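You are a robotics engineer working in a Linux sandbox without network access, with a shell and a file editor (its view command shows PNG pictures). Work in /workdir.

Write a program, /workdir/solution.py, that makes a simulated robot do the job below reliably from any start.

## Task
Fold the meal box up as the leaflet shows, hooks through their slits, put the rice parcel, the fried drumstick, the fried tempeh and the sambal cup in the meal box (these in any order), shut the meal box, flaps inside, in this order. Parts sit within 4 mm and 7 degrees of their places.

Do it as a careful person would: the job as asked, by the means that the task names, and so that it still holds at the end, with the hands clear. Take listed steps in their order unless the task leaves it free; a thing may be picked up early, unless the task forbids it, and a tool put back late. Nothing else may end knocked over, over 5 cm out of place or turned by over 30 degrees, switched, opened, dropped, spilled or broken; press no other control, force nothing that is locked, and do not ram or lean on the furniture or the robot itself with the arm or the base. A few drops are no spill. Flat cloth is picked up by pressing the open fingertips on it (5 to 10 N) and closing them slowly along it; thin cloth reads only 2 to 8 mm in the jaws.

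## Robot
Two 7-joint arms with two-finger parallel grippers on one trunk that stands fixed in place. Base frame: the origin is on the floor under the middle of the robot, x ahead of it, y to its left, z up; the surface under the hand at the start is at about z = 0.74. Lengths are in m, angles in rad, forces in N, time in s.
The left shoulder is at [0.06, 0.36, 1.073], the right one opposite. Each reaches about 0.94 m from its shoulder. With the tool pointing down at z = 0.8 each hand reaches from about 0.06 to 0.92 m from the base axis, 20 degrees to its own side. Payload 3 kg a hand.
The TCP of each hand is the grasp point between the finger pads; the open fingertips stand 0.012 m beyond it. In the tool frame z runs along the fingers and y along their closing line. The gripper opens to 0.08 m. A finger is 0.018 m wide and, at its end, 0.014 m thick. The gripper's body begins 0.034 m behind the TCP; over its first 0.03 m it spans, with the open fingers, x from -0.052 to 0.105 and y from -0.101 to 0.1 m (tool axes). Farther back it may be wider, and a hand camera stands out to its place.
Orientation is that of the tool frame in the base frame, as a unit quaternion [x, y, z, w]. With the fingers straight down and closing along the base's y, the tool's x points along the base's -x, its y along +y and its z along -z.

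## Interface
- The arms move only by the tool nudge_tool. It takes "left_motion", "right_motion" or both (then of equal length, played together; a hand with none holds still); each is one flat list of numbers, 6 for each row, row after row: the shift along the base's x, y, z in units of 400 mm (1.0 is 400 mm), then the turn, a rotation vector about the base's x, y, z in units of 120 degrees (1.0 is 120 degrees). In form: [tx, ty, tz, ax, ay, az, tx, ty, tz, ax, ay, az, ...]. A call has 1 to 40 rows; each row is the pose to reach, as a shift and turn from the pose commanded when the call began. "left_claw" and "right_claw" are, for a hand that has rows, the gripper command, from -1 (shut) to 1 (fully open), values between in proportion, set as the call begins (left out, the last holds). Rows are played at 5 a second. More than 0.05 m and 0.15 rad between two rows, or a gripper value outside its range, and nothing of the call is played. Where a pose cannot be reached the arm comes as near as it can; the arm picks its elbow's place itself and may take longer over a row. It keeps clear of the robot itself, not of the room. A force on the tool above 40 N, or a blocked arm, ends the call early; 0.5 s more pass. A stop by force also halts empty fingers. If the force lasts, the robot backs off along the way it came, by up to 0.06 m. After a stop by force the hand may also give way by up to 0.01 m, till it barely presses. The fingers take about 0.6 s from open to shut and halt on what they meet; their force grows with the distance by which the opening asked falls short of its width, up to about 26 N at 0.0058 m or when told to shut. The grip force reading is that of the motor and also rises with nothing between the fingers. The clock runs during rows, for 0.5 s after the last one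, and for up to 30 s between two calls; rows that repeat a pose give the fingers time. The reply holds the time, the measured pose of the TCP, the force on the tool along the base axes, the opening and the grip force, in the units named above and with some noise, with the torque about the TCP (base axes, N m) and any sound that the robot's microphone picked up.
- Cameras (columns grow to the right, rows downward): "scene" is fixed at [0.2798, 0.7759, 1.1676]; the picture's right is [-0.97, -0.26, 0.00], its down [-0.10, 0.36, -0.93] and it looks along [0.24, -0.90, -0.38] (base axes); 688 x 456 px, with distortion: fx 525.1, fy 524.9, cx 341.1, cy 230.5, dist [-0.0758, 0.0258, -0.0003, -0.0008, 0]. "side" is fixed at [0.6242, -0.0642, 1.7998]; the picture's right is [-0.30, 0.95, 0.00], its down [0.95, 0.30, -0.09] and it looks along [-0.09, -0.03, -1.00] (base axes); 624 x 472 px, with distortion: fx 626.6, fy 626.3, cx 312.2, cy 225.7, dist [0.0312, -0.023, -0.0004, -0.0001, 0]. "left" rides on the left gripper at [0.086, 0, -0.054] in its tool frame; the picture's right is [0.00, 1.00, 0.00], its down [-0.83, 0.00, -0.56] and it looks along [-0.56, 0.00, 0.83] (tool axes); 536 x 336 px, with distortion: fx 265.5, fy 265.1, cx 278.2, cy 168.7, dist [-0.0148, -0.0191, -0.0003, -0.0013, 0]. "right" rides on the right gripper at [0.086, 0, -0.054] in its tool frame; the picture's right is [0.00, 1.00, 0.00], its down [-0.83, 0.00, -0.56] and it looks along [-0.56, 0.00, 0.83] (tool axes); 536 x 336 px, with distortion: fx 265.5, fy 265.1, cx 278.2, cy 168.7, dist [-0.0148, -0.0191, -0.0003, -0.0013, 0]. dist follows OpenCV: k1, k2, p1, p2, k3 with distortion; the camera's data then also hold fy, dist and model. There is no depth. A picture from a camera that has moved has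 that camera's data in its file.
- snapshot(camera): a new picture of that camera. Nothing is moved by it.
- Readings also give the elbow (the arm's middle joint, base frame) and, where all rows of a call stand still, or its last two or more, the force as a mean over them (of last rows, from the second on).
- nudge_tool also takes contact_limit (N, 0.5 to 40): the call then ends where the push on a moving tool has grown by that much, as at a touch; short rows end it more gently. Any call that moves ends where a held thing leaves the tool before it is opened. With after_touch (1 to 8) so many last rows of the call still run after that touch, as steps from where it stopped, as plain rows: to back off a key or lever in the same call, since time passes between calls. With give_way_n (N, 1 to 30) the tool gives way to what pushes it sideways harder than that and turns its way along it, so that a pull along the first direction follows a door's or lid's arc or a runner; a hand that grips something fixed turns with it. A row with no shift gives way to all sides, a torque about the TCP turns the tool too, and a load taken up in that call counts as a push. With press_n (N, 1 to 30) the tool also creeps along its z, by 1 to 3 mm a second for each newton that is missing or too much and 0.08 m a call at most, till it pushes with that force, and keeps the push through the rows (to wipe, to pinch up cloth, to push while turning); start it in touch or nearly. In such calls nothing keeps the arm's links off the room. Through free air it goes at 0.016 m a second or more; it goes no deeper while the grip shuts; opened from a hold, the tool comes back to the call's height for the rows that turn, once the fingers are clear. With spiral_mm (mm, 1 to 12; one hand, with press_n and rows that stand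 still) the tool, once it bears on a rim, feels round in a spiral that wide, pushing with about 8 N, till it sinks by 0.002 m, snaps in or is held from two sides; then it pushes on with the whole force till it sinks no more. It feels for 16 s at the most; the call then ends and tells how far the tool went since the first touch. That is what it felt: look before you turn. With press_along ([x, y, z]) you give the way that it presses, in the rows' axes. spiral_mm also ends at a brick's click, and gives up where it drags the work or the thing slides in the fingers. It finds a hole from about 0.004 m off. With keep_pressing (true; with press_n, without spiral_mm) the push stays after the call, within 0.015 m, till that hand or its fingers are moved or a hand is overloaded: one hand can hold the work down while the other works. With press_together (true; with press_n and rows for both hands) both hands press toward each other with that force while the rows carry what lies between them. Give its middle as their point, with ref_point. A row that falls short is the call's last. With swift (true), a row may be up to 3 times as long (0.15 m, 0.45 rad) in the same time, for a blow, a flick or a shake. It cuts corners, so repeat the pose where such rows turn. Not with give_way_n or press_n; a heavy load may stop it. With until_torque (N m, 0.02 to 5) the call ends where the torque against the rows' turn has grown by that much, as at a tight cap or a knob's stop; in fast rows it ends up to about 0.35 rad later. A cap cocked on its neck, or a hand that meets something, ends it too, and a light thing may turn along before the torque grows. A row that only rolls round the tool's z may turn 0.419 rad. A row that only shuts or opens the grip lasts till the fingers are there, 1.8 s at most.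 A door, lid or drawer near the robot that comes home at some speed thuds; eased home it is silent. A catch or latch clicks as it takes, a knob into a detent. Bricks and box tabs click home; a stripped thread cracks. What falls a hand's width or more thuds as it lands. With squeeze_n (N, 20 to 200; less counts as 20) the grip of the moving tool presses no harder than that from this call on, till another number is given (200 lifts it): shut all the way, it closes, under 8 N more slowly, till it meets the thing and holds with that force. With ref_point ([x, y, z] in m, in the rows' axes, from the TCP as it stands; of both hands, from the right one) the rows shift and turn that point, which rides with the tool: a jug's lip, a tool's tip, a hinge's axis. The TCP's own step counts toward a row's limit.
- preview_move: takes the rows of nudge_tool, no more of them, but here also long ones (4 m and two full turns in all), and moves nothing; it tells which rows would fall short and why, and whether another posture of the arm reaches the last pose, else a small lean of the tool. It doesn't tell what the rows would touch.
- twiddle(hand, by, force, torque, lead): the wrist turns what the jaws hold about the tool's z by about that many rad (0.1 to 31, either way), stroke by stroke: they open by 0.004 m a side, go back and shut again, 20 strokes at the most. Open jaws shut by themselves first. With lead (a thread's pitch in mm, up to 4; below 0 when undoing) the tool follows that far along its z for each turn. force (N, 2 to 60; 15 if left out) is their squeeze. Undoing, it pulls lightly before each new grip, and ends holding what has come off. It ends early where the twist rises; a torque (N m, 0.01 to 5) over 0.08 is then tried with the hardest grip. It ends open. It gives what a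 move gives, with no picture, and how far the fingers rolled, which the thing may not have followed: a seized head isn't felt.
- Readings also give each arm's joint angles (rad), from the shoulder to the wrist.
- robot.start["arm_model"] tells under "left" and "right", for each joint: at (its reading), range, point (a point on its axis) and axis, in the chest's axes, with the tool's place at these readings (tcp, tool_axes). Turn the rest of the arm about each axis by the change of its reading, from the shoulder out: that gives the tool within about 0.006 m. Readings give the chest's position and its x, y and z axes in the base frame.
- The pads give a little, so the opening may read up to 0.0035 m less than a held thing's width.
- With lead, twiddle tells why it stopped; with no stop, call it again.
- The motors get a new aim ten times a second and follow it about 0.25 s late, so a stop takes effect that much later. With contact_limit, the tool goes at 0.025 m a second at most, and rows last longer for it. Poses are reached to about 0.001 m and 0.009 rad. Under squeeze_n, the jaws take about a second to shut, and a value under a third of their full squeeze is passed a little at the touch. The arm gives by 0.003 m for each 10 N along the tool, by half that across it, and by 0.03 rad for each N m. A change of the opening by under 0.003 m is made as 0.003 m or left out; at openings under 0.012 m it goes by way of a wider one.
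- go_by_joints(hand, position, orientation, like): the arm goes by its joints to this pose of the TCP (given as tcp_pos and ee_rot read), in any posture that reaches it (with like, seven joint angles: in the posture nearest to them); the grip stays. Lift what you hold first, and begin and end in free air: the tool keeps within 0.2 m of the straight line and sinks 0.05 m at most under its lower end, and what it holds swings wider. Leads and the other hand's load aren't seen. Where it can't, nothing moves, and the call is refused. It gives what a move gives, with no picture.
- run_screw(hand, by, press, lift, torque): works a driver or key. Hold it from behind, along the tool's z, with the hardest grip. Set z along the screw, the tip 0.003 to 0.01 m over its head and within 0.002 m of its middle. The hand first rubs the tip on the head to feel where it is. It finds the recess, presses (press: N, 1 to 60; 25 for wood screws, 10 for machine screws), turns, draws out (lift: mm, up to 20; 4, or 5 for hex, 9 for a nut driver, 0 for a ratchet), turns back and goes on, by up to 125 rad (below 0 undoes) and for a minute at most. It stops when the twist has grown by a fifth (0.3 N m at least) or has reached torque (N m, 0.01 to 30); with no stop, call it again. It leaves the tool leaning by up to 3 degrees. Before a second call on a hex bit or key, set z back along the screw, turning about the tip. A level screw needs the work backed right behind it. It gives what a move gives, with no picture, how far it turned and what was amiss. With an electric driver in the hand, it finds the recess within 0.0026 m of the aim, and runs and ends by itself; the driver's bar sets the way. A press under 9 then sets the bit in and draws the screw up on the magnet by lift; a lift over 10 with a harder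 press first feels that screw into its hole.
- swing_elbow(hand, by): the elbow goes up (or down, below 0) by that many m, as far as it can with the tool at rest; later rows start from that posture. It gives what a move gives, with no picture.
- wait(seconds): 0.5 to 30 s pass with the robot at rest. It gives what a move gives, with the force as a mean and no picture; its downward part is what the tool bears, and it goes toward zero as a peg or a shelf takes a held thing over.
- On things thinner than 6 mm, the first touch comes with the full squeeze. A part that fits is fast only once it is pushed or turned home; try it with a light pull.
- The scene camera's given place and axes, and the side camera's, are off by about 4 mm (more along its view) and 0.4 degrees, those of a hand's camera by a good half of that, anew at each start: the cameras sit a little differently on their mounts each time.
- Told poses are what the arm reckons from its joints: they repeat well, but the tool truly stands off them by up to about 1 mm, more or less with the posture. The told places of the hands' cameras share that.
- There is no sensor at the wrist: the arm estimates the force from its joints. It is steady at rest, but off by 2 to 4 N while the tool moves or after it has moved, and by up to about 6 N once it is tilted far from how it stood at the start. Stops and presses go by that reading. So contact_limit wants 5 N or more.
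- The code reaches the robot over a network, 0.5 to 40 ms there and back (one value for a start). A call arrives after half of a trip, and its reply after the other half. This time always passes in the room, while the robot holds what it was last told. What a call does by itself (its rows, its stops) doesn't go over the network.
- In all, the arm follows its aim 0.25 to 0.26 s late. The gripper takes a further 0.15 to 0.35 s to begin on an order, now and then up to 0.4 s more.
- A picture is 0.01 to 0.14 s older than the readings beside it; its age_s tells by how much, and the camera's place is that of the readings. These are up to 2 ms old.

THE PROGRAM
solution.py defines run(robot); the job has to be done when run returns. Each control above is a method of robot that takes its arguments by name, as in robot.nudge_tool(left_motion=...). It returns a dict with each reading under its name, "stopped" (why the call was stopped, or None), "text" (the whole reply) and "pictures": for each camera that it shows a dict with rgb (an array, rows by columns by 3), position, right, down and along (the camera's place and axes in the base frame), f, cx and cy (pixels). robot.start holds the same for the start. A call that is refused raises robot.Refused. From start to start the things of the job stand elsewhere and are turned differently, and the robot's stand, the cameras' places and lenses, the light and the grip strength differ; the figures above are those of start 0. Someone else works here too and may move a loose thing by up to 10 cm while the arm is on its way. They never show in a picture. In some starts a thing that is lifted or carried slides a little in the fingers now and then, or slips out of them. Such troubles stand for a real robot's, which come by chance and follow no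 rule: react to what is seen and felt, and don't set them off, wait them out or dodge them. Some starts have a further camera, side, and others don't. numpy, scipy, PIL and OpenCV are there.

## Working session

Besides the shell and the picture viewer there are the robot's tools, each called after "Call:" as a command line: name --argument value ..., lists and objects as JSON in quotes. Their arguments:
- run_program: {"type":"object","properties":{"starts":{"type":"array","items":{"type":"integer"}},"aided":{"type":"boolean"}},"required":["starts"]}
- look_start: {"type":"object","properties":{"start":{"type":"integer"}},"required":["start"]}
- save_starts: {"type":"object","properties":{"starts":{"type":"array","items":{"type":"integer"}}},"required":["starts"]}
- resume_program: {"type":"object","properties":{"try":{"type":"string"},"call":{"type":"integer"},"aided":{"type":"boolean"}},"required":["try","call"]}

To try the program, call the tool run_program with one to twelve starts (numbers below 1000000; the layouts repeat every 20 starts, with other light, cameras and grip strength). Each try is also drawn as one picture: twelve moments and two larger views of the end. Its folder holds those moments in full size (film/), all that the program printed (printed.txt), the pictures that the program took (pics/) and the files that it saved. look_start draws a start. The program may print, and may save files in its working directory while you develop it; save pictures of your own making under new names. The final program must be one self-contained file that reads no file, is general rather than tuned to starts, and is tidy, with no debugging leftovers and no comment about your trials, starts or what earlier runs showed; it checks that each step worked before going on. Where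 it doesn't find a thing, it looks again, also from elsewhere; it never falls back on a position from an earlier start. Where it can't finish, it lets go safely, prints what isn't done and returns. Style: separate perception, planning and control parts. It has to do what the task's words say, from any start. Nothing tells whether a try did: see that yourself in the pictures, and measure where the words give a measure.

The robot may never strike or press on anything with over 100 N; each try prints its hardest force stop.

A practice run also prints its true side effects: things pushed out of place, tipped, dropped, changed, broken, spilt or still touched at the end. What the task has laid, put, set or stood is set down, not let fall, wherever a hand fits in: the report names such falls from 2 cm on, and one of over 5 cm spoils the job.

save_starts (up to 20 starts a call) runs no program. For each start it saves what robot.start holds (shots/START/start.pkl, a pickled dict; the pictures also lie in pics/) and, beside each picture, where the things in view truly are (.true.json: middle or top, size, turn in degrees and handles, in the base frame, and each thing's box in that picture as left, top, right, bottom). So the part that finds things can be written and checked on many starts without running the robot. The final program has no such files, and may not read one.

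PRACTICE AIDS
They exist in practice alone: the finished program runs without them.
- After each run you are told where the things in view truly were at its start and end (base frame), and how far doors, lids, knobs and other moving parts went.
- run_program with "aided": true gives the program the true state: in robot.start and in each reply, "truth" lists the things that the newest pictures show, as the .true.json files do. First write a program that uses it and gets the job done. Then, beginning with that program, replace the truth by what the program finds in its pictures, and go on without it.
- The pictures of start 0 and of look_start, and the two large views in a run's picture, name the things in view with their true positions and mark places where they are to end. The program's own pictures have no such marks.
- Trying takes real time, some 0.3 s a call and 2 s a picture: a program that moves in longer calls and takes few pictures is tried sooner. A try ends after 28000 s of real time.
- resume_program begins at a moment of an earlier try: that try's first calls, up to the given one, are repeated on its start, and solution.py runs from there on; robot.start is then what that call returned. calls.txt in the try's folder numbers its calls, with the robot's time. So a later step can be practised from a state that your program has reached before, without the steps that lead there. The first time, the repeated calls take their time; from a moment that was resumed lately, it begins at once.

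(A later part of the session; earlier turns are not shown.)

```bash
cd /workdir && sed -n 1,520p dev/job.py
```

```text
# ======================================================================================
# The job: a row of tasks, each of which is checked and, if need be, tried again.
# ======================================================================================

class Bench:
    """The arms and the hands' cameras, and what they have shown of the table and the box."""

    def __init__(self, robot):
        self.robot, self.arms = robot, Arms(robot)
        self.mounts = {hand: Pose() for hand in HANDS}
        self.table = None
        self.box = Box(flat_pose(600, 0, TABLE, 0), dict.fromkeys(PANELS, 0))
        self.doubts = {}
        self.holder = None

    def side_of(self, hand):
        return hand if self.box.frame.yaw > 0 else -hand

    def nearer_hand(self):
        return LEFT if self.box.frame.p[1] > 0 else RIGHT

    def is_at(self, place, distance, angle):
        offset = place.inverse() @ self.box.frame
        return np.linalg.norm(offset.p) < distance and abs(offset.yaw) < angle

    def believe(self, box):
        self.box, self.arms.frame = box, box.frame

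    def expect(self, angles):
        self.believe(self.box.folded(angles))

    def view(self, hand):
        name = HANDS[hand]
        if not self.arms.still:
            self.arms.wait(0.5)
        reply = self.robot.snapshot(camera=name)
        parts = [self.arms.measured(each).apply(part)
                 for each in HANDS for part in hand_blocks(self.arms.gap(each), whole=each != hand)]
        trace_view(self, hand, reply, parts)  #DEV
        return View(hand, reply["pictures"][name], self.mounts, parts, self.arms.offsets[hand])

    def look(self, *hands, within=np.inf, **search):
        """See where the box is, and settle the doubts about its creases."""
        views, before = [self.view(hand) for hand in hands], self.box.frame
        box = locate_box(views, self.box, self.doubts, **search)
        trace_look(self, views, box, self.doubts)  #DEV
        if not box:
            raise Setback("the box is not to be seen")
        self.believe(box if box.angles["floor"] > 3 else box.folded({"floor": 0}))
        self.doubts = {}
        if not self.is_at(before, within, within):
            raise Setback("the box has moved")
        return views

    def over(self, hand, pose, height=110):
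        """Waypoints that take a hand up, across and down to pose."""
        return [self.arms.aim(hand).lifted_to(height), pose.lifted_to(height), pose.at(150)]

    def send_off(self, goals, height, gaps=None):
        if self.holder and self.holder[0] in goals:
            self.holder = None
        self.arms.move({hand: [self.arms.aim(hand).lifted_to(height), goal] for hand, goal in goals.items()}, gaps)
        for hand in goals:
            self.settle(hand)

    def settle(self, hand, wide=False):
        self.arms.settle(hand, elbow_spread(hand, self.box.frame, wide))

    def withdraw(self, *hands):
        """Take hands to where they see the box from their own sides."""
        height = 200 if self.box.angles["wall", BACK] < 20 else 260
        self.send_off({hand: lookout(self.side_of(hand), height) for hand in hands}, height - 90)

    def inspect(self, *hands):
        self.withdraw(*hands)
        if len(hands) == 2:
            self.doubts |= {tab: (35, 90) for tab in TABS if self.box.angles[tab] > 72}
        self.look(*hands)

    def go_high(self, *hands, vantage=VANTAGES[0]):
        """Take hands to where they overlook the whole table."""
        self.send_off({hand: self.arms.frame.inverse() @ survey_pose(hand, vantage) for hand in hands}, 260)

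    def survey(self):
        """Search the whole table for the box, from one vantage after another."""
        for vantage in VANTAGES:
            with suppress(Setback):
                self.go_high(*HANDS, vantage=vantage)
                self.arms.move({hand: [] for hand in HANDS}, dict.fromkeys(HANDS, 80))
                return self.look(*HANDS, reach=320, swing=180)
        raise Setback("the box is nowhere to be seen")

    def let_go(self):
        """Loosen any grip, and draw each hand out along its fingers and up."""
        self.holder = None
        for hand in 2 * list(HANDS):
            with suppress(Setback):
                if self.arms.pose(hand).p[2] < 220:
                    self.arms.go(hand, gap=max(20, self.arms.gap(hand) + 6))
                    out = self.arms.pose(hand) @ Pose((0, 0, -50), speed=80)
                    self.arms.go(hand, out, out.lifted_to(260))

    def recover(self):
        """After a setback: untangle the arms, and see afresh where the box is and how it stands."""
        for hand in HANDS:
            with suppress(Setback):
                self.arms.go_by_joints(hand, survey_pose(hand, VANTAGES[0]), EASY_POSTURE)
        doubts = self.doubts
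        if self.box.angles["wall", BACK] > 75:
            doubts = self.doubts = {"lid": (-30, 50), "tuck": (-30, 60)} | doubts
        self.survey()
        if doubts:
            self.doubts = doubts
            self.inspect(*HANDS)


class Task:
    """One thing to be achieved: what it is, what to do for it, and how to tell that it is done."""

    def __init__(self, aim, act, is_done, tries=6):
        self.aim, self.act, self.is_done, self.tries = aim, act, is_done, tries

    def achieve(self, bench):
        shaken = False
        for attempt in range(self.tries + 1):
            try:
                if shaken:
                    bench.recover()
                    shaken = False
                if self.is_done():
                    return True
                if attempt < self.tries:
                    trace_task(self, bench, attempt)  #DEV
                    self.act()
            except Setback as setback:
                print(f"Setback in trying to {self.aim}: {setback}")
                log('SETBACK', setback)  #DEV
                bench.let_go()
                shaken = True
        return False


class Stage:
    """A part of the job."""

    def __init__(self, bench):
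        self.bench, self.arms = bench, bench.arms

    def angle(self, name):
        return self.bench.box.angles[name]

    def folding(self, aim, name, least, act, *arguments):
        return Task(aim, partial(act, *arguments), lambda: self.angle(name) > least)

    def hooking(self, aim, act):
        return Task(aim, act, lambda: not self.open_corners(), 10)

    def open_corners(self):
        return [tab[1:] for tab in TABS if self.angle(tab) < 72]

    def squeeze_corner(self):
        """On the upright box: press a tab home while the other hand presses on the tab opposite."""
        side, end = self.open_corners()[0]
        opposite = self.bench.side_of(-side)

        def on_tab(hand, deeper):
            return upright_tab_pose(self.bench.side_of(hand), end, deeper)

        def both(deeper, speed):
            self.arms.move({hand: [on_tab(hand, deeper).at(speed)] for hand in HANDS})

        self.bench.inspect(*HANDS)
        self.bench.doubts = dict.fromkeys(TABS, (35, 90))
        self.arms.move({hand: self.bench.over(hand, on_tab(hand, -42)) for hand in HANDS}, dict.fromkeys(HANDS, 20))
        self.arms.go(opposite, on_tab(opposite, -1).at(40))
        both(0, 30)
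        st(self.arms, 'squeeze 0', 1, -1)  #DEV
        both(4, 10)
        st(self.arms, 'squeeze 4', 1, -1)  #DEV
        both(-42, 60)
        st(self.arms, 'off')  #DEV
        self.bench.expect({("tab", side, end): 90, ("tab", -side, end): 90})
        self.bench.inspect(*HANDS)


class Folder(Stage):
    """Folds the flat blank up into an open box."""

    def __init__(self, bench):
        super().__init__(bench)
        self.place = None
        self.calibrated = False
        self.squared = {}
        self.rise = dict.fromkeys(HANDS, 0.5)

    def tasks(self):
        yield Task("find the blank and the table's edge", self.find_blank, lambda: self.place)
        yield Task("slide the blank to the table's edge", self.slide, lambda: self.bench.is_at(self.place, 9, 4), 9)
        yield Task("calibrate the cameras", self.calibrate, lambda: self.calibrated)
        for hand, word in HANDS.items():
            yield self.folding(f"fold up the {word} wall", ("side", hand), 86, self.fold_side, hand)
        for hand, word in reversed(HANDS.items()):
            for end, which in ENDS.items():
                yield self.folding(f"fold the {which} {word} hook", ("hook", hand, end), 70, self.fold_hook, hand, end)
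            yield self.folding(f"crease the {word} wing", ("wing", hand), 20, self.crease_wing, hand)
            yield self.folding(f"bend the back {word} tab", ("tab", hand, BACK), 45, self.bend_back_tab, hand)
        yield self.hooking("hook in the four corners", self.lock_corner)
        for hand, word in HANDS.items():
            yield Task(f"square the {word} wall", partial(self.square_wall, hand), partial(self.squared.get, hand))
        yield Task("turn the box round", partial(turn_box, self.bench), partial(is_turned, self.bench))

    def find_blank(self):
        views = self.bench.survey()
        self.bench.believe(fit_box(views, self.bench.box.folded({"lid": 0}), mounts=self.bench.mounts))
        table = Table(views)
        if table.edge:
            self.bench.table, self.place = table, folding_place(table)
            log('goal', table.edge, self.place.p)  #DEV

    def slide(self):
        """Press on the blank with the open fingers and take it along, slowly, lest it chatter."""
        hand, press, path = plan_slide(self.bench.table, self.bench.box, self.place)
        if len(path) < 2:
            raise Setback("the blank is out of reach")
        self.arms.go(hand, press.shifted(z=150), gap=80)
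        self.bench.look(hand, within=15)
        self.arms.go(hand, press.shifted(z=14).at(150), press.at(12))
        self.arms.go(hand, *[(self.arms.frame.inverse() @ place @ press).at(11) for place in path[1:]])
        self.bench.believe(Box(path[-1], self.bench.box.angles))
        self.bench.go_high(hand)
        self.bench.look(*HANDS)

    def calibrate(self):
        """From how the blank appears, find how each camera sits on its hand and how the arms' reckonings differ."""
        seen = {}
        for hand in HANDS:
            views = []
            for pose in calibration_poses(hand):
                self.arms.go(hand, pose)
                views.append(self.bench.view(hand))
            self.bench.send_off({hand: lookout(hand, out=300)}, 200)
            seen[hand] = calibrate_camera(views, self.bench.box, self.bench.mounts)
            trace_look(self.bench, views, seen[hand], None)  #DEV
        if not all(seen.values()) or np.linalg.norm(seen[LEFT].frame.p - seen[RIGHT].frame.p) > 6:
            raise Setback("the views of the blank do not agree")
        for hand in HANDS:
            self.arms.correct(hand, (seen[-hand].frame.p - seen[hand].frame.p) / 2)
        self.calibrated = True

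    def hold(self, hand, y, wide=False):
        """Pin the blank to the table with the open fingers of one hand."""
        if not self.bench.is_at(self.place, 30, 12):
            self.bench.go_high(*HANDS)
            self.slide()
        if self.bench.holder == (hand, y, wide):
            return
        self.bench.withdraw(-hand)
        pose = holding_pose(hand, y)
        self.arms.go(hand, *self.bench.over(hand, pose.lifted_to(85), 85), gap=80)
        self.bench.settle(hand, wide)
        self.arms.go(hand, pose.shifted(z=14).at(150), pose.at(10))
        self.bench.holder = hand, y, wide
        self.bench.look(-hand, within=10)

    def feel_card(self, hand, crease, inset=5):
        """Touch the card near its edge, to learn how much higher the table is than the arm reckons."""
        out = crease.length - inset
        self.arms.go(hand, *self.bench.over(hand, crease.edge(out, 5), 40), crease.edge(out, 0).at(8), gap=0)
        self.rise[hand] = self.arms.pose(hand).p[2] - crease.edge(out, CARD).p[2]
        self.arms.go(hand, crease.edge(out, 3.5).at(30), crease.edge(crease.length + 4, 3.5).at(50))

    def catch_edge(self, hand, crease):
        """Press the fingers against a panel's cut edge; returns how far from the crease they met it, if they did."""
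        start, end = crease.length + 4, crease.length - 4
        up = aim = self.rise[hand] + 0.4
        for _ in range(5):
            self.arms.go(hand, crease.edge(start, up + 2).at(100), crease.edge(start, up).at(5),
                         crease.edge(start - 3, aim).at(8), crease.edge(end, aim).at(8))
            offset = self.arms.pose(hand).p - crease.edge(0, up).p
            met = offset @ crease.frame.R[:, 0]
            st(self.arms, f'caught up {up:.1f} aim {aim:.1f} du {met - crease.length:.1f}', hand)  #DEV
            if offset[2] > 0.45:
                aim -= min(offset[2], 0.8)
            elif met < end + 2:
                end = met - 3.5
            else:
                return met
        return None

    def prise(self, hand, crease, angle, relief=0):
        """Lift a flat panel by friction on its cut edge, and ease the push by relief once it is on its way.

        At steep angles the fingers lean with the panel, so as not to bend a hook on its edge open.
        """
        met = self.catch_edge(hand, crease)
        if not met:
            raise Setback("the fingers do not catch the edge of the card")
        arc = [(met - 3.5 + relief * min(a / 28, 1), a) for a in steps(0, angle, 7)[1:]]
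        up = self.rise[hand] + 0.4
        self.arms.go(hand, *[crease.edge(r * cos(a), r * sin(a) + up, max(a - 42, 0)).at(25) for r, a in arc])
        st(self.arms, 'prised', hand)  #DEV

    def loosen_wall(self, hand, crease):
        """Bend a wall up so that it springs back to where a finger fits under it."""
        self.feel_card(hand, crease)
        self.prise(hand, crease, 42)
        if np.linalg.norm(self.arms.pose(hand).p - self.arms.aim(hand).p) < 1.3:
            raise Setback("the wall slipped off the fingers")
        self.arms.go(hand, crease.edge(64, 36).at(100))

    def fold_side(self, hand):
        """Fold a side wall almost flat onto the floor, so that it springs back to upright."""
        name = "side", hand
        crease = Crease(name, 0)
        self.hold(-hand, 40)
        self.bench.doubts = {name: (0, 120)}
        if self.angle(name) < 12:
            self.loosen_wall(hand, crease)
        else:
            self.arms.go(hand, crease.edge(64, 36), gap=0)
        onward = [crease.on_face(46, a).at(100) for a in (105, 120, 135, 150, 160, 164, 167, 168)]
        self.arms.go(hand, *crease.sweep(90), *onward)
        st(self.arms, 'top', hand)  #DEV
        self.arms.wait(0.6)
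        self.arms.go(hand, *[crease.on_face(46, a).at(100) for a in (150, 130, 110, 90, 75)], crease.edge(14, 75))
        self.bench.expect({name: 91})
        self.bench.inspect(hand)

    def fold_hook(self, hand, end):
        """Roll a hook right over onto its tab, so that it springs back to square."""
        name = "hook", hand, end
        crease = Crease(name, 76 * end, 18)
        self.hold(-hand, 0, wide=True)
        self.bench.doubts = {name: (0, 50)}
        if self.angle(name) < 25:
            self.feel_card(hand, crease)
        else:
            self.arms.go(hand, *self.bench.over(hand, crease.edge(16, 4), 40), gap=0)
        shift = (self.catch_edge(hand, crease) or crease.length) - crease.length
        rise = self.rise[hand]
        way = [crease.edge(8 * cos(a) + shift, 8 * sin(a) + rise).at(10) for a in (15, 30, 45, 60)]
        way += [crease.edge(8 * cos(a) + shift, 8 * sin(a) + rise + 1, 18 * (180 - a) / 120).at(12)
                for a in (75, 90, 105, 120, 135, 150, 160, 168, 176)]
        self.arms.go(hand, *way, way[-1], way[-1])
        st(self.arms, 'hook', hand)  #DEV
        self.arms.go(hand, crease.edge(-6, 25, 0).at(60))
        self.bench.expect({name: 90})
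        self.bench.inspect(hand)

    def crease_wing(self, hand):
        """Start the fold of a wing of the lid, which hangs over the table's edge."""
        name = "wing", hand
        self.hold(-hand, 56, wide=True)
        crease = wing_crease(self.bench.table, self.bench.box.frame, hand)
        self.bench.doubts = {name: (0, 60)}
        self.arms.go(hand, *self.bench.over(hand, crease.edge(34, -10), 40), crease.edge(20.5, -10).at(12), gap=0)
        met = (self.arms.pose(hand).p - crease.edge(0, -10).p) @ crease.frame.R[:, 0]
        radius = met - 4.5
        st(self.arms, f'met {met:.1f}', hand)  #DEV
        self.arms.go(hand, *[crease.edge(radius * cos(a) + 2.3, radius * sin(a) - 10).at(12) for a in steps(0, 72, 8)])
        st(self.arms, 'top', hand)  #DEV
        self.arms.go(hand, crease.edge(32, 11).at(60))
        self.bench.expect({name: 34})
        self.bench.inspect(hand)

    def bend_back_tab(self, hand):
        """Loosen the tab by its hook, then raise it by its corner, so as not to bend the hook open."""
        name = "tab", hand, BACK
        by_hook, crease = Crease(name, 88), Crease(name, 106)
        self.hold(-hand, 56, wide=True)
        self.bench.doubts = {name: (0, 75)}
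        if self.angle(name) < 15:
            self.feel_card(hand, crease, 20)
            self.prise(hand, by_hook, 52, relief=1.8)
            self.arms.go(hand, by_hook.edge(46, 28).at(60))
            st(self.arms, 'loose', hand)  #DEV
        else:
            self.arms.go(hand, *self.bench.over(hand, crease.edge(46, 5), 40), gap=0)
        self.arms.go(hand, *crease.sweep(88), *[crease.on_face(30, a).at(60) for a in (100, 112, 120, 125)])
        st(self.arms, 'tab', hand)  #DEV
        self.arms.go(hand, *[crease.on_face(30, a) for a in (110, 90, 70, 55)], crease.edge(42, 42).at(100))
        self.bench.expect({name: 62})
        self.bench.inspect(hand)

    def lock_corner(self):
        """Bring a corner's tab round the side wall till its hook clicks through the slit."""
        hand, end = self.open_corners()[0]
        first = (-hand, end) in self.open_corners()
        if self.angle(("wall", BACK)) > 75:
            self.squeeze_corner()
        elif end == FRONT and not self.angle("floor"):
            self.lock_front_corner(hand, first)
        else:
            self.lock_tipped_corner(self.bench.nearer_hand())

    def press_home(self, hand, end, way):
        """Push a tab well past the click of its hook, as a hook that has only just caught works loose."""
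        self.arms.clicks = 0
        self.arms.go(hand, *way)
        st(self.arms, 'pressed', hand, -hand)  #DEV
        if self.arms.clicks:
            self.bench.expect({("wall", end): 90, ("tab", hand, end): 90})

    def lock_front_corner(self, hand, first):
        self.hold(-hand, 56)
        self.bench.doubts = {("wall", FRONT): (0, 95), ("tab", hand, FRONT): (0, 90)}
        slack = -1.6 if first else 3
        if first:
            self.arms.go(hand, Pose((120 * hand, -110, 130), hand_axes(90)))
            if self.angle(("wall", FRONT)) < 12:
                self.loosen_wall(hand, Crease(("wall", FRONT), 40 * hand, 0, 1))
            crease = Crease(("wall", FRONT), 87.3 * hand, -10, 1)
            self.arms.go(hand, crease.edge(62, 36).at(60), *crease.sweep(88), gap=60)
        else:
            self.arms.go(hand, *self.bench.over(hand, corner_pose(hand, 0, slack).shifted(y=-12)), gap=60)
        approach = [corner_pose(hand, a, slack).at(40) for a in (0, 15, 30, 45, 60, 70, 78, 84, 90)]
        self.press_home(hand, FRONT, approach + [corner_pose(hand, 90, slack, 5).at(10)])
        self.arms.go(hand, approach[-1], approach[-1].shifted(15 * hand, -15).at(50))
        st(self.arms, 'off')  #DEV
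        self.bench.inspect(*HANDS)

    def tip(self, hand, last):
        """Roll the gripped box on from where it is, and ease it down on the table."""
        first = min(range(92), key=lambda a: np.linalg.norm(tipping_pose(hand, a).R - self.arms.aim(hand).R))
        way = [tipping_pose(hand, a).at(60 if abs(last - a) > 5 else 12) for a in steps(first, last, 5)]
        self.arms.go(hand, *way, carrying=True, contact_limit=20)
        if self.arms.reading["stopped"]:
            raise Setback("the box has slid in the fingers")

    def lies_square(self, hand):
        """Whether the box has followed the other hand all the way, as a hook that misses its slit gets bent."""
        views, doubts = [self.bench.view(hand)], {"floor": (60, 95)}
        seen = locate_box(views, self.bench.box.folded({"floor": 90, ("wall", BACK): 0}), doubts, reach=40, swing=9)
        log('SQUARE', seen and (round(seen.angles['floor'], 1), round(agreement(views, seen), 2), self.arms.frame.inverse().apply(seen.frame.p)), TR.get('box', {}).get('tilt'), TR.get('BW', {}).get('now'))  #DEV
        print(repr(dict(views=VIEWS[-1:], prior=bz(self.bench.box), box=bz(seen), scans=doubts, mounts={h: pz(m) for h, m in self.bench.mounts.items()})), file=LOOKS)  #DEV
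        if test_fault(self, hand, 'refuse', 'drop'): return False  #DEV
        propped = np.linalg.norm(self.arms.pose(-hand).p - self.arms.aim(-hand).p) > 5
        return seen and seen.angles["floor"] > 88 and not propped

    def lock_tipped_corner(self, hand):
        """Roll the box onto its back wall with the other hand, and press the tab home while it lies so."""
        grip, rolled = tipping_pose(-hand, 0), self.angle("floor")
        near = tipping_pose(-hand, rolled, 35)
        self.bench.withdraw(*HANDS)
        self.bench.doubts = {"floor": (0, 95), ("wall", BACK): (0, 95), ("tab", hand, BACK): (35, 90), "lid": (-5, 5)}
        self.bench.settle(-hand, wide=True)
        self.arms.go(-hand, near.lifted_to(130 + rolled), near, tipping_pose(-hand, rolled).at(50), gap=30)
        self.arms.pinch(-hand)
        self.bench.believe(Box(tipping_place(self.bench.table, self.bench.box.frame), self.bench.box.angles))
        with suppress(Setback):
            self.tip(-hand, 91)
            st(self.arms, 'tipped', -hand)  #DEV
            if self.lies_square(hand):
                self.arms.go(hand, *self.bench.over(hand, tipped_tab_pose(hand, -35)), gap=80)
                self.press_home(hand, BACK, [tipped_tab_pose(hand, 0).at(30), tipped_tab_pose(hand, 4).at(10)])
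        self.arms.go(hand, self.arms.aim(hand).shifted(35 * hand).at(100), lookout(hand))
        test_fault(self, hand, 'drop2')  #DEV
        self.arms.pinch(-hand)
        self.tip(-hand, 0)
        self.bench.expect({"floor": 0})
        self.arms.go(-hand, gap=20)
        self.arms.go(-hand, grip.shifted(y=-15, z=30).at(100), grip.shifted(-80 * hand, -15, 60), lookout(-hand))
        self.bench.inspect(*HANDS)

    def square_wall(self, hand):
        """Pinch a side wall and a tab together, as a wall that leans in leaves no room for the lid's wing."""
        grip = side_grip_pose(hand, -42)
        way = [grip.shifted(80 * hand, z=100), grip.shifted(z=30)]
        self.arms.go(hand, *way, grip.at(60), gap=20)
        self.arms.pinch(hand)
        self.arms.go(hand, gap=20)
        self.arms.go(hand, *reversed(way))
        self.bench.inspect(*HANDS)
        st(self.arms, 'squared ' + ' '.join(f"{k}={TR[k]['now']}" for k in ('RW', 'LW', 'FRT', 'FLT', 'BRT', 'BLT') if k in TR))  #DEV
        self.squared[hand] = not self.open_corners()
        if not self.squared[hand]:
            self.squeeze_corner()


def is_turned(bench):
    return bench.is_at(packing_place(bench.table, bench.box.frame), 35, 10)


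def turn_box(bench):
    """Take the box by a side wall and set it with its lid away, so that the forearms need not pass over that."""
    arms, frame = bench.arms, bench.box.frame
    goal = packing_place(bench.table, frame)
    hand = bench.nearer_hand()
    swing = wrap(goal.yaw - frame.yaw - 90 * hand) + 90 * hand
    grip = side_grip_pose(bench.side_of(hand), -18)
    bench.go_high(-hand)
    arms.go(hand, grip.shifted(80 * bench.side_of(hand), -15, 100), grip.shifted(z=30), grip.at(80), gap=20)
    arms.pinch(hand)
    shift = frame.inverse().apply(goal.p)
    way = [flat_pose(*shift[:2] * t, 2, swing * t) @ grip for t in steps(0, 1, 8 / max(abs(swing), 40))]
    arms.go(hand, *way, way[-1].shifted(z=-2))
    bench.believe(Box(goal, bench.box.angles))
    arms.go(hand, gap=20)
    arms.go(hand, grip.shifted(z=30).at(100), grip.shifted(0, -20, 60), Pose((-200 * hand, -40, 160), grip.R))
    bench.inspect(*HANDS)


class Packer(Stage):
    """Puts the foods in the open box."""

    def __init__(self, bench):
        super().__init__(bench)
        self.packed = {}
        self.first_grips = {}
        self.rightings_left = 6

    def tasks(self):
        for food in SPOTS:
            yield Task(f"put the {food.name} in the box", partial(self.pack, food), partial(self.packed.get, food))

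    def pack(self, food):
        if not is_turned(self.bench):
            turn_box(self.bench)
        hand, grip = self.approach(food)
        self.first_grips.setdefault(hand, grip)
```

```bash
cd /workdir && cat dev/x20.py && sed -n 100,230p runs/084_start317/calls.txt | cut -c1-150 && cat runs/084_start317/printed.txt | head -30
```

```text
def run(robot):
    B=Bench(robot); A=B.arms
    for c in('scene','right','left'): TR.update(truth(robot.snapshot(camera=c)))
    F=true_frame(); A.frame=F
    print({k:TR[k]['now'] for k in('BLH','BLT','FLH') if k in TR},A.pose(RIGHT).p,F.p,F.yaw)
100 193.9 s nudge_tool
101 194.9 s nudge_tool
102 197.2 s nudge_tool
103 199.6 s nudge_tool
104 203.9 s nudge_tool
105 204.8 s nudge_tool
106 206.6 s nudge_tool
107 207.6 s go_by_joints
108 208.6 s wait
109 208.7 s snapshot
110 209.7 s nudge_tool
111 211.3 s nudge_tool
112 213.8 s nudge_tool
113 214.8 s wait
114 214.9 s snapshot
115 218.5 s nudge_tool
116 222.8 s nudge_tool
117 223.8 s nudge_tool
118 225.9 s nudge_tool
119 227.0 s wait
120 227.0 s snapshot
121 229.9 s nudge_tool
122 231.2 s nudge_tool
123 233.6 s nudge_tool
124 236.1 s nudge_tool
125 237.2 s nudge_tool
126 240.6 s nudge_tool
127 242.4 s nudge_tool
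128 244.1 s nudge_tool
129 245.1 s wait
130 245.2 s snapshot
131 247.3 s nudge_tool
132 249.0 s go_by_joints
133 251.4 s nudge_tool
134 252.7 s go_by_joints
135 253.7 s go_by_joints
136 256.2 s nudge_tool
137 257.2 s wait
138 257.3 s snapshot
139 260.9 s nudge_tool
140 261.8 s nudge_tool
141 264.2 s nudge_tool
142 268.5 s nudge_tool
143 269.5 s nudge_tool
144 271.8 s nudge_tool
145 273.6 s go_by_joints
146 274.6 s wait
147 274.6 s snapshot
148 277.5 s nudge_tool
149 278.4 s nudge_tool
150 280.8 s nudge_tool
151 284.9 s nudge_tool
152 285.9 s nudge_tool
153 287.6 s nudge_tool
154 288.6 s go_by_joints
155 289.6 s wait
156 289.7 s snapshot
157 290.7 s nudge_tool
158 292.2 s nudge_tool
159 294.8 s nudge_tool
160 295.8 s wait
161 295.9 s snapshot
162 299.5 s nudge_tool
163 303.8 s nudge_tool
164 304.9 s nudge_tool
165 306.9 s nudge_tool
166 307.9 s wait
167 307.9 s snapshot
168 310.8 s nudge_tool
169 312.2 s nudge_tool
170 314.5 s nudge_tool
171 317.1 s nudge_tool
172 318.2 s nudge_tool
173 321.5 s nudge_tool
174 323.3 s nudge_tool
175 325.0 s nudge_tool
176 326.1 s go_by_joints
177 327.1 s wait
178 327.2 s snapshot
179 328.3 s nudge_tool
180 329.6 s nudge_tool
181 330.6 s go_by_joints
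182 333.1 s nudge_tool
183 334.2 s wait
184 334.2 s snapshot
185 337.4 s nudge_tool
186 339.8 s nudge_tool
187 340.7 s nudge_tool
188 343.1 s nudge_tool
189 345.4 s nudge_tool
190 348.4 s nudge_tool
191 349.3 s nudge_tool
192 352.7 s nudge_tool
193 355.8 s nudge_tool
194 357.2 s nudge_tool
195 361.5 s nudge_tool
196 362.9 s go_by_joints
197 363.9 s wait
198 364.0 s snapshot
199 364.0 s snapshot
200 365.5 s nudge_tool
201 367.4 s nudge_tool
202 369.9 s nudge_tool
203 371.0 s wait
204 371.0 s snapshot
205 375.8 s nudge_tool
206 379.0 s nudge_tool
207 380.3 s nudge_tool
208 384.7 s nudge_tool
209 385.7 s wait
210 385.7 s snapshot
211 385.8 s snapshot
212 387.4 s nudge_tool
213 388.6 s go_by_joints
214 393.4 s nudge_tool
215 394.5 s nudge_tool
216 400.2 s nudge_tool
217 401.3 s wait
218 401.3 s snapshot
219 403.1 s nudge_tool
220 403.9 s nudge_tool
221 408.9 s nudge_tool
222 410.9 s nudge_tool
223 413.0 s nudge_tool
224 415.9 s go_by_joints
225 420.2 s go_by_joints
226 421.2 s nudge_tool
227 422.3 s go_by_joints
228 423.3 s go_by_joints
229 424.9 s nudge_tool
230 425.9 s wait
Setback in trying to hook in the four corners: a move was stopped in row 23 (right hand): the force on the tool passed its limit at 42 N (the readings are from after the stop); the commanded pose is now the measured one
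The meal box is folded, filled and shut.
```

```bash
cd /workdir && python3 dev/mk.py x20.py && sed -n 520,900p dev/job.py
```

```text
        self.first_grips.setdefault(hand, grip)
        asked = self.grasp(hand, food, grip)
        try:
            self.put_in(hand, food, asked)
        except Setback as setback:
            print(f"Setback in carrying the {food.name}: {setback}")
            log('SETBACK', setback)  #DEV
            if self.holds(hand, asked) and food not in self.packed:
                self.put_back(hand, food, grip)
        self.take_stock(hand, food)
        for each, azimuth in SHOVES:
            if each in self.packed and CUP not in self.packed:
                self.shove(hand, each, azimuth)

    def search(self, food):
        """Look over the table for a food, from far enough forward for the fingers not to hide the trays."""
        around_box = (MAP_X[:, None] > self.bench.table.edge) & ~cells_near(self.bench.box.frame.p, 100)
        for x, y in VANTAGES:
            self.bench.go_high(*HANDS, vantage=(x + 85, y))
            ratings = {}
            for view in self.bench.look(*HANDS):
                ratings |= FoodFinder(view, food).find(around_box & cells_near((60, 360 * view.hand), 800))
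            if ratings:
                return best_rated(ratings)
        raise Setback(f"the {food.name} is nowhere to be seen")

    def approach(self, food):
        """Come down over a food, looking again on the way; returns the hand and its grip in the base frame."""
        pose = self.search(food)
        hand = LEFT if pose.p[1] > self.bench.box.frame.p[1] else RIGHT
        self.bench.send_off({-hand: lookout(self.bench.side_of(-hand), out=225)}, 260)
        grip, height, travel = plan_grip(hand, food, pose, self.bench.box), 150, 230
        for _ in range(8):
            hover = self.arms.frame.inverse() @ grip.shifted(z=height)
            self.arms.go(hand, *self.bench.over(hand, hover, travel), gap=80)
            if height > 100:
                self.bench.settle(hand)
            view = self.bench.view(hand)
            pose = best_rated(FoodFinder(view, food).find(cells_near(pose.p, 140)))
            if not pose:
                break
            before, grip = grip, plan_grip(hand, food, pose, self.bench.box)
            still = np.linalg.norm(grip.p - before.p) < height / 10
            if still and height < 100:
                return hand, grip
            fallen = still and food is CUP and self.rightings_left and find_fallen_cup(view, pose)
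            if fallen:
                self.right_cup(hand, *fallen)
                return self.approach(food)
            height, travel = (60, 0) if still else (150, 150)
        raise Setback(f"the {food.name} is not where it was seen")

    def right_cup(self, hand, shape, pose):
        """Roll a fallen cup from its lid onto its side or from that onto its foot, after taking it from the box."""
        self.rightings_left -= 1
        log('FALLEN', shape is UPTURNED_CUP, pose.p, round(pose.yaw), TR.get(CUP.name, {}).get('tilt'))  #DEV
        grip, into_frame = plan_grip(hand, shape, pose, self.bench.box), self.arms.frame.inverse()
        self.arms.go(hand, into_frame @ grip.shifted(z=170))
        if np.linalg.norm(pose.p - self.bench.box.frame.p) < 220:
            self.grasp(hand, shape, grip)
            return self.put_back(hand, shape, self.first_grips.get(hand, grip))
        level, rolled = (into_frame @ righting_pose(hand, grip, pitch) for pitch in (0, 52))
        self.grasp(hand, shape, Pose(grip.p + (0, 0, 2), hand_axes(grip.yaw, 20)))
        self.arms.go(hand, self.arms.aim(hand).shifted(z=15), level.shifted(z=10), rolled.shifted(z=10), carrying=True)
        self.arms.go(hand, rolled.at(25), contact_limit=7)
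        st(self.arms, f'rolled {self.arms.pose(hand).p - rolled.p}', hand)  #DEV
        self.arms.go(hand, gap=CUP.width + 22)
        self.arms.go(hand, rolled.shifted(z=50).at(100), level.shifted(z=100))

    def holds(self, hand, asked):
        return self.arms.gap(hand) > asked + 0.6

    def grasp(self, hand, food, grip):
        """Close gently on a food; returns the opening that was asked for, which the food keeps the fingers from."""
        grip = self.arms.frame.inverse() @ grip
        self.arms.go(hand, grip.shifted(z=50), grip.shifted(z=26).at(100), gap=food.width + 22)
        self.arms.go(hand, grip.at(25), contact_limit=7)
        if self.arms.pose(hand).p[2] > grip.p[2] + 3:
            raise Setback("the fingers have come down on something")
        for asked in food.width - vec(4.5, 7.5, 10.5):
            self.arms.go(hand, gap=asked)
            log('grasp', asked, self.arms.gap(hand), self.arms.read(hand, 'grasp_force'))  #DEV
            if self.holds(hand, asked + 0.6):
                return asked
        raise Setback(f"the fingers have missed the {food.name}")

    def put_in(self, hand, food, asked):
        held = food_grip(food).inverse()
        spot = Packing(food, self.packed).spot(held)
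        ahead = spot.shifted(y=-18, z=78)
        beside = ahead.shifted(230 * self.bench.side_of(hand) - ahead.p[0])
        self.arms.go(hand, self.arms.aim(hand).shifted(z=40).at(100), beside, ahead, carrying=True)
        self.bench.look(-hand, within=20)
        log('spot', spot.p, round(spot.yaw + 90), 'held', ferr(food, self.arms.measured(hand) @ held))  #DEV
        self.arms.go(hand, ahead, spot.shifted(z=66).at(80), carrying=True)
        self.arms.go(hand, spot.at(25), contact_limit=7, carrying=True)
        st(self.arms, f'down {self.arms.pose(hand).p[2] - spot.p[2]:.1f} gap {self.arms.gap(hand):.1f}', hand)  #DEV
        if not self.holds(hand, asked):
            raise Setback("it has slipped out")
        if self.arms.pose(hand).p[2] > spot.p[2] + 14:
            raise Setback("something is in its way")
        self.arms.go(hand, gap=food.width + 5)
        self.packed[food] = spot @ held
        self.arms.go(hand, spot.shifted(z=60).at(80))

    def over_lid(self, hand, pose):
        return [self.arms.aim(hand).shifted(y=-15).lifted_to(240), pose.lifted_to(240), pose.at(150)]

    def put_back(self, hand, food, grip):
        grip = self.arms.frame.inverse() @ grip
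        self.arms.go(hand, *self.over_lid(hand, grip.shifted(z=15)))
        self.arms.go(hand, grip.at(25), contact_limit=7)
        self.arms.go(hand, gap=food.width + 15)

    def shove(self, hand, food, azimuth):
        """Push a food aside with the shut fingers, to make room for the next."""
        way = Packing(food, self.packed).shove(self.packed[food], azimuth)
        log('shove', azimuth, way and [p.p[:2] for p in way])  #DEV
        if not way:
            return
        start, touch, end = way
        past_lid = self.arms.aim(hand).shifted(y=-35), start.shifted(0, -18, 80)
        self.arms.go(hand, *past_lid, start.shifted(z=57).at(80), gap=0)
        self.arms.go(hand, start.shifted(z=22).at(80))
        self.arms.go(hand, start.at(25), end.at(20), contact_limit=7)
        st(self.arms, 'shoved', hand)  #DEV
        direction = vec(cos(azimuth), sin(azimuth), 0)
        reached = self.arms.aim(hand)
        self.packed[food] = self.packed[food].shifted(*direction * max((reached.p - touch.p) @ direction, 0))
        clear = reached.shifted(*-3 * direction)
        self.arms.go(hand, clear, clear.shifted(z=57).at(80))
        self.take_stock(hand, food)

    def take_stock(self, hand, newest):
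        """Look into the box from above, to see what lies where."""
        pose = Pose((0, 10, 185), hand_axes(-90, -12))
        self.arms.go(hand, *self.over_lid(hand, pose), gap=80)
        view, _ = self.bench.look(hand, -hand)
        frame = self.bench.box.frame
        cells = frame.inverse().apply(np.stack(np.broadcast_arrays(MAP_X[:, None], MAP_Y, TABLE), axis=-1))
        inside = (np.abs(cells[..., 0]) < 76) & (np.abs(cells[..., 1]) < 46)
        for food in {**self.packed, newest: None}:
            if food in self.packed:
                likely = cells_near(frame.apply(self.packed[food].p), 20)
            else:
                likely = ~np.any([cells_near(frame.apply(each.p), 35) for each in self.packed.values()], axis=0)
            seen = best_rated(FoodFinder(view, food).find(inside & likely))
            if seen:
                self.packed[food] = frame.inverse() @ seen
            if seen and food is CUP and find_fallen_cup(view, seen):
                print("The sambal cup has fallen over in the box, where there is no room to stand it up.")
        trace_stock(self)  #DEV


class Closer(Stage):
    """Shuts the lid with its three flaps inside."""

    def tasks(self):
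        yield from self.preparations()
        yield Task("shut the lid with its flaps inside", self.shut, self.is_shut, 8)

    def preparations(self):
        yield self.hooking("hook in any corner that has come loose", self.squeeze_corner)
        for hand, word in HANDS.items():
            yield self.folding(f"fold in the {word} wing", ("wing", -hand), 70, self.fold_wing, hand)
        yield self.folding("crease the tuck flap", "tuck", 22, self.crease_tuck_flap)
        yield self.folding("bend the lid forward", "lid", 25, self.bend_lid)

    def lid(self):
        """How far the lid leans forward of upright."""
        return self.angle(("wall", BACK)) + self.angle("lid") - 90

    def are_in(self, *flaps):
        return all(self.angle(flap) > 70 for flap in flaps)

    def is_shut(self):
        return self.lid() > 87.5 and self.are_in("tuck", *WINGS) and not self.open_corners()

    def inspect_flaps(self):
        """Look from higher up than usual, as the fingers would hide the top of the upright lid."""
        self.bench.send_off({hand: lookout(-hand, 340) for hand in HANDS}, 170)
        self.bench.look(*HANDS)

    def take_lid(self, hand):
        """Pinch the tuck flap and hold the lid upright by it."""
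        if not is_turned(self.bench) and self.lid() < 10:
            turn_box(self.bench)
        self.bench.doubts = {"lid": (-10, 20)}
        self.bench.inspect(*HANDS)
        way = [tuck_grip_pose(-hand, lid, self.angle("tuck")).at(100) for lid in steps(self.lid(), 0, 8)]
        self.arms.go(hand, way[0] @ Pose((0, 0, -50)), way[0], gap=30)
        self.arms.pinch(hand)
        self.bench.doubts = {"lid": (-10, 30), "tuck": (-10, 60)}
        self.arms.go(hand, *way)

    def fold_wing(self, hand):
        """Pinch a wing almost flat against the lid, so that it springs back to just past square."""
        way = [wing_pose(-hand, *stage) for stage in
               ((-45, 4), (-22, 4), (-16, 4), (-11, 10), (-4, 13), (2, 13.5), (12, 13.5), (17, 10))]
        self.take_lid(-hand)
        self.bench.doubts[("wing", -hand)] = 20, 100
        self.arms.go(hand, way[0], gap=0)
        self.arms.go(hand, way[1].at(25), gap=16)
        st(self.arms, 'by wing', hand, -hand)  #DEV
        self.arms.go(hand, *[pose.at(20) for pose in way[2:-1]])
        st(self.arms, f'slot {self.arms.gap(hand):.1f}', hand, -hand)  #DEV
        self.arms.go(hand, *3 * [way[-1].at(15)], gap=0)
        st(self.arms, f'hem {self.arms.gap(hand):.1f} {self.arms.read(hand, "grasp_force")}', hand, -hand)  #DEV
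        self.arms.go(hand, gap=56)
        st(self.arms, 'open', hand, -hand)  #DEV
        self.arms.go(hand, way[0].at(100))
        self.arms.go(-hand, gap=30)
        self.arms.go(-hand, self.arms.aim(-hand).shifted(z=50))
        self.bench.expect({("wing", -hand): 93})
        self.inspect_flaps()

    def crease_tuck_flap(self):
        """Pinch the flap and roll it forward, with the farther hand, whose wrist has more room for that."""
        hand = -self.bench.nearer_hand()
        self.take_lid(hand)
        self.arms.go(hand, *[tuck_grip_pose(-hand, 0, a) for a in steps(self.angle("tuck"), 90, 8)])
        st(self.arms, 'rolled', hand)  #DEV
        self.arms.go(hand, *[tuck_grip_pose(-hand, 0, a) for a in steps(82, 40, 8)])
        self.arms.go(hand, gap=30)
        self.arms.go(hand, self.arms.aim(hand) @ Pose((0, 0, -45)), lookout(-hand))
        self.bench.expect({"tuck": 35})
        self.inspect_flaps()

    def push_lid(self, last, dwell=0):
        """Push the lid down to the last angle with the shut fingers, and let it spring back."""
        way = [lid_push_pose(-LEFT, lid).at(70 if lid < 70 else 15) for lid in steps(self.lid() - 6, last, 7)]
        self.bench.withdraw(*HANDS)
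        self.bench.doubts = {"lid": (0, last - 15), "tuck": (15, last - 5)}
        self.arms.go(LEFT, way[0].lifted_to(240), *way, gap=0)
        st(self.arms, 'lid bent', LEFT)  #DEV
        if dwell:
            self.arms.wait(dwell)
            st(self.arms, 'dwelt', LEFT)  #DEV
        back = [lid_push_pose(-LEFT, lid).at(100) for lid in steps(last, last - 44, 7)]
        self.arms.go(LEFT, *back, back[-1].shifted(z=65), lookout(-LEFT))

    def bend_lid(self):
        """Crease the lid so far forward that a hand fits in behind the box."""
        self.push_lid(66)
        self.bench.expect({"lid": 32})
        self.bench.inspect(*HANDS)

    def ease_tuck_flap(self):
        """Lever the flap open over the front wall, as one that has set square has no spring to hold the lid."""
        self.push_lid(92, dwell=1)
        self.bench.expect({"tuck": 55})
        self.bench.inspect(*HANDS)

    def shut(self):
        """Take up the shutting from wherever the lid and its flaps stand."""
        hand = -self.bench.nearer_hand()
        for task in self.preparations():
            if not task.is_done():
                return task.act()
        if self.lid() < 72 and self.angle("tuck") > 75:
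            return self.ease_tuck_flap()
        self.bench.doubts = {"lid": (20, 95), "tuck": (-20, 45)}
        if self.lid() < 78 or not self.are_in("tuck"):
            self.tuck_in(hand)
        else:
            self.steer(hand, 73, self.bench.over(hand, tucking_pose(-hand, 73, self.lid() - 8, -68, 64), 165))
        self.steer(hand, 73, [tucking_pose(-hand, 73, lid, -68, 60).at(10) for lid in (85, 88, 90.5)])
        self.bench.expect(dict.fromkeys(("lid", "tuck"), 90))
        self.bench.inspect(*HANDS)

    def steer(self, hand, gap, way):
        self.arms.go(hand, *way, gap=gap)
        st(self.arms, f'tuck {self.arms.gap(hand):.1f}', hand)  #DEV
        if np.linalg.norm(self.arms.pose(hand).p - self.arms.aim(hand).p) > 7:
            raise Setback("a flap has jammed")

    def tuck_in(self, hand):
        """The front finger steers the flap in as the rear one lowers the lid; the other hand backs the box."""
        behind = backing_pose(hand, 14)
        round_box = [behind.shifted(190 * hand, 0, 130), behind.shifted(150 * hand, 0, 40)]
        arc = [tucking_pose(-hand, 56, *stage).at(30) for stage in plan_tuck(self.angle("tuck"))]
        way = [arc[0].shifted(*lid_point(lid, 0, 98, 0) - lid_point(62, 0, 98, 0)).at(70)
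               for lid in steps(min(self.lid(), 62) - 10, 62, 7)]
        self.bench.settle(-hand, wide=True)
        self.steer(hand, 56, self.bench.over(hand, way[0], 225) + way)
        self.arms.go(-hand, *round_box, behind, backing_pose(hand, 0.5).at(30), gap=80)
        st(self.arms, 'backed', -hand)  #DEV
        self.steer(hand, 56, arc)
        for gap, stages in LOWERING.items():
            self.steer(hand, gap, [tucking_pose(-hand, gap, *stage).at(25) for stage in stages])
        self.arms.go(-hand, behind.at(60), *reversed(round_box))


def run(robot):
    bench = Bench(robot)
    tasks = [task for stage in (Folder, Packer, Closer) for task in stage(bench).tasks()]
    tasks = trace_start(bench, tasks)  #DEV
    while tasks and tasks[0].achieve(bench):
        tasks.pop(0)
    if tasks:
        bench.let_go()
        print("Not done:", "; ".join(task.aim for task in tasks))
    else:
        print("The meal box is folded, filled and shut.")
    trace_end(bench)  #DEV
```

Call:
resume_program --try "084_start317" --call 125 --aided true

```text
start 317: the program ran to its end; ended at 238 s after 4 calls; force stops 0; side effects: meal box is still touched; meal box back is still touched; picture: runs/087_start317/film.png
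truly, at the start (base frame, m): meal box middle [0.619, -0.055, 0.741], turned -1.0 degrees; rice parcel middle [0.709, -0.362, 0.76], turned -121.0 degrees; meal box inside top [0.619, -0.055, 0.741], turned -1.0 degrees; fried drumstick middle [0.664, 0.415, 0.759], turned -153.0 degrees; fried tempeh middle [0.617, 0.494, 0.753], turned -167.0 degrees; sambal cup middle [0.625, -0.319, 0.757], turned -117.0 degrees; meal box tuck flap middle [0.624, 0.189, 0.741], turned to 0.0 degrees (shut 90.0, open 0.0); meal box lid middle [0.623, 0.118, 0.741], turned to -0.0 degrees (shut 90.0, open 0.0); meal box left lid wing middle [0.527, 0.12, 0.741], turned to 0.0 degrees (shut 90.0, open 0.0); meal box front wall middle [0.618, -0.142, 0.741], turned to -0.0 degrees (shut 90.0, open 0.0); pink tray middle [0.674, -0.344, 0.746], turned -117.0 degrees; meal box front left corner tab middle [0.509, -0.138, 0.741], turned to 0.0 degrees (shut 90.0, open 0.0); meal box right lid wing middle [0.718, 0.116, 0.741], turned to 0.0 degrees (shut 90.0, open 0.0); meal box front left hook middle [0.483, -0.128, 0.741], turned to 0.0 degrees (shut 90.0, open 0.0); meal box front right corner tab middle [0.726, -0.142, 0.741], turned to 0.0 degrees (shut 90.0, open 0.0); yellow tray middle [0.642, 0.434, 0.746], turned -161.0 degrees
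truly, at the end (base frame, m): meal box middle [0.564, 0.001, 0.741], turned 87.0 degrees; rice parcel middle [0.709, -0.362, 0.76], turned -121.0 degrees; fried drumstick middle [0.664, 0.415, 0.759], turned -153.0 degrees; fried tempeh middle [0.617, 0.494, 0.753], turned -167.0 degrees; sambal cup middle [0.625, -0.319, 0.757], turned -117.0 degrees; meal box back left hook middle [0.481, -0.12, 0.763], turned to 84.1 degrees (shut 90.0, open 0.0); meal box back left corner tab middle [0.473, -0.102, 0.749], turned to 25.3 degrees (shut 90.0, open 0.0); meal box back right corner tab middle [0.484, 0.114, 0.741], turned to 0.3 degrees (shut 90.0, open 0.0); meal box back wall middle [0.477, 0.005, 0.741], turned to -0.0 degrees (shut 90.0, open 0.0); meal box right wall middle [0.568, 0.087, 0.77], turned to 93.1 degrees (shut 90.0, open 0.0); meal box back right hook middle [0.495, 0.14, 0.741], turned to -0.0 degrees (shut 90.0, open 0.0); meal box left lid wing middle [0.386, -0.084, 0.747], turned to 36.1 degrees (shut 90.0, open 0.0); meal box left wall middle [0.559, -0.087, 0.77], turned to 90.7 degrees (shut 90.0, open 0.0); meal box right lid wing middle [0.396, 0.105, 0.741], turned to 1.4 degrees (shut 90.0, open 0.0); meal box lid middle [0.391, 0.01, 0.741], turned to 0.5 degrees (shut 90.0, open 0.0); meal box front right corner tab middle [0.655, 0.105, 0.741], turned to 0.2 degrees (shut 90.0, open 0.0)
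truly, parts that move: meal box tuck flap turns from 90 (shut) to 0 (open) degrees: 0 at the start, 0 to 0 on the way, 0 at the end; meal box lid turns from 90 (shut) to 0 (open) degrees: -0 at the start, -0 to 0.5 on the way, 0.5 at the end; meal box left lid wing turns from 90 (shut) to 0 (open) degrees: 0 at the start, 0 to 36.1 on the way, 36.1 at the end; meal box front wall turns from 90 (shut) to 0 (open) degrees: -0 at the start, -0 to -0 on the way, -0 at the end; meal box front left corner tab turns from 90 (shut) to 0 (open) degrees: 0 at the start, 0 to 0 on the way, 0 at the end; meal box right lid wing turns from 90 (shut) to 0 (open) degrees: 0 at the start, 0 to 1.5 on the way, 1.4 at the end; meal box front left hook turns from 90 (shut) to 0 (open) degrees: 0 at the start, 0 to 0 on the way, 0 at the end; meal box front right corner tab turns from 90 (shut) to 0 (open) degrees: 0 at the start, 0 to 0.2 on the way, 0.2 at the end
{'BLH': 84.1, 'BLT': 25.3} [-144.2   89.8   40.1] [564.   1. 740.] 87.1100758191106
```

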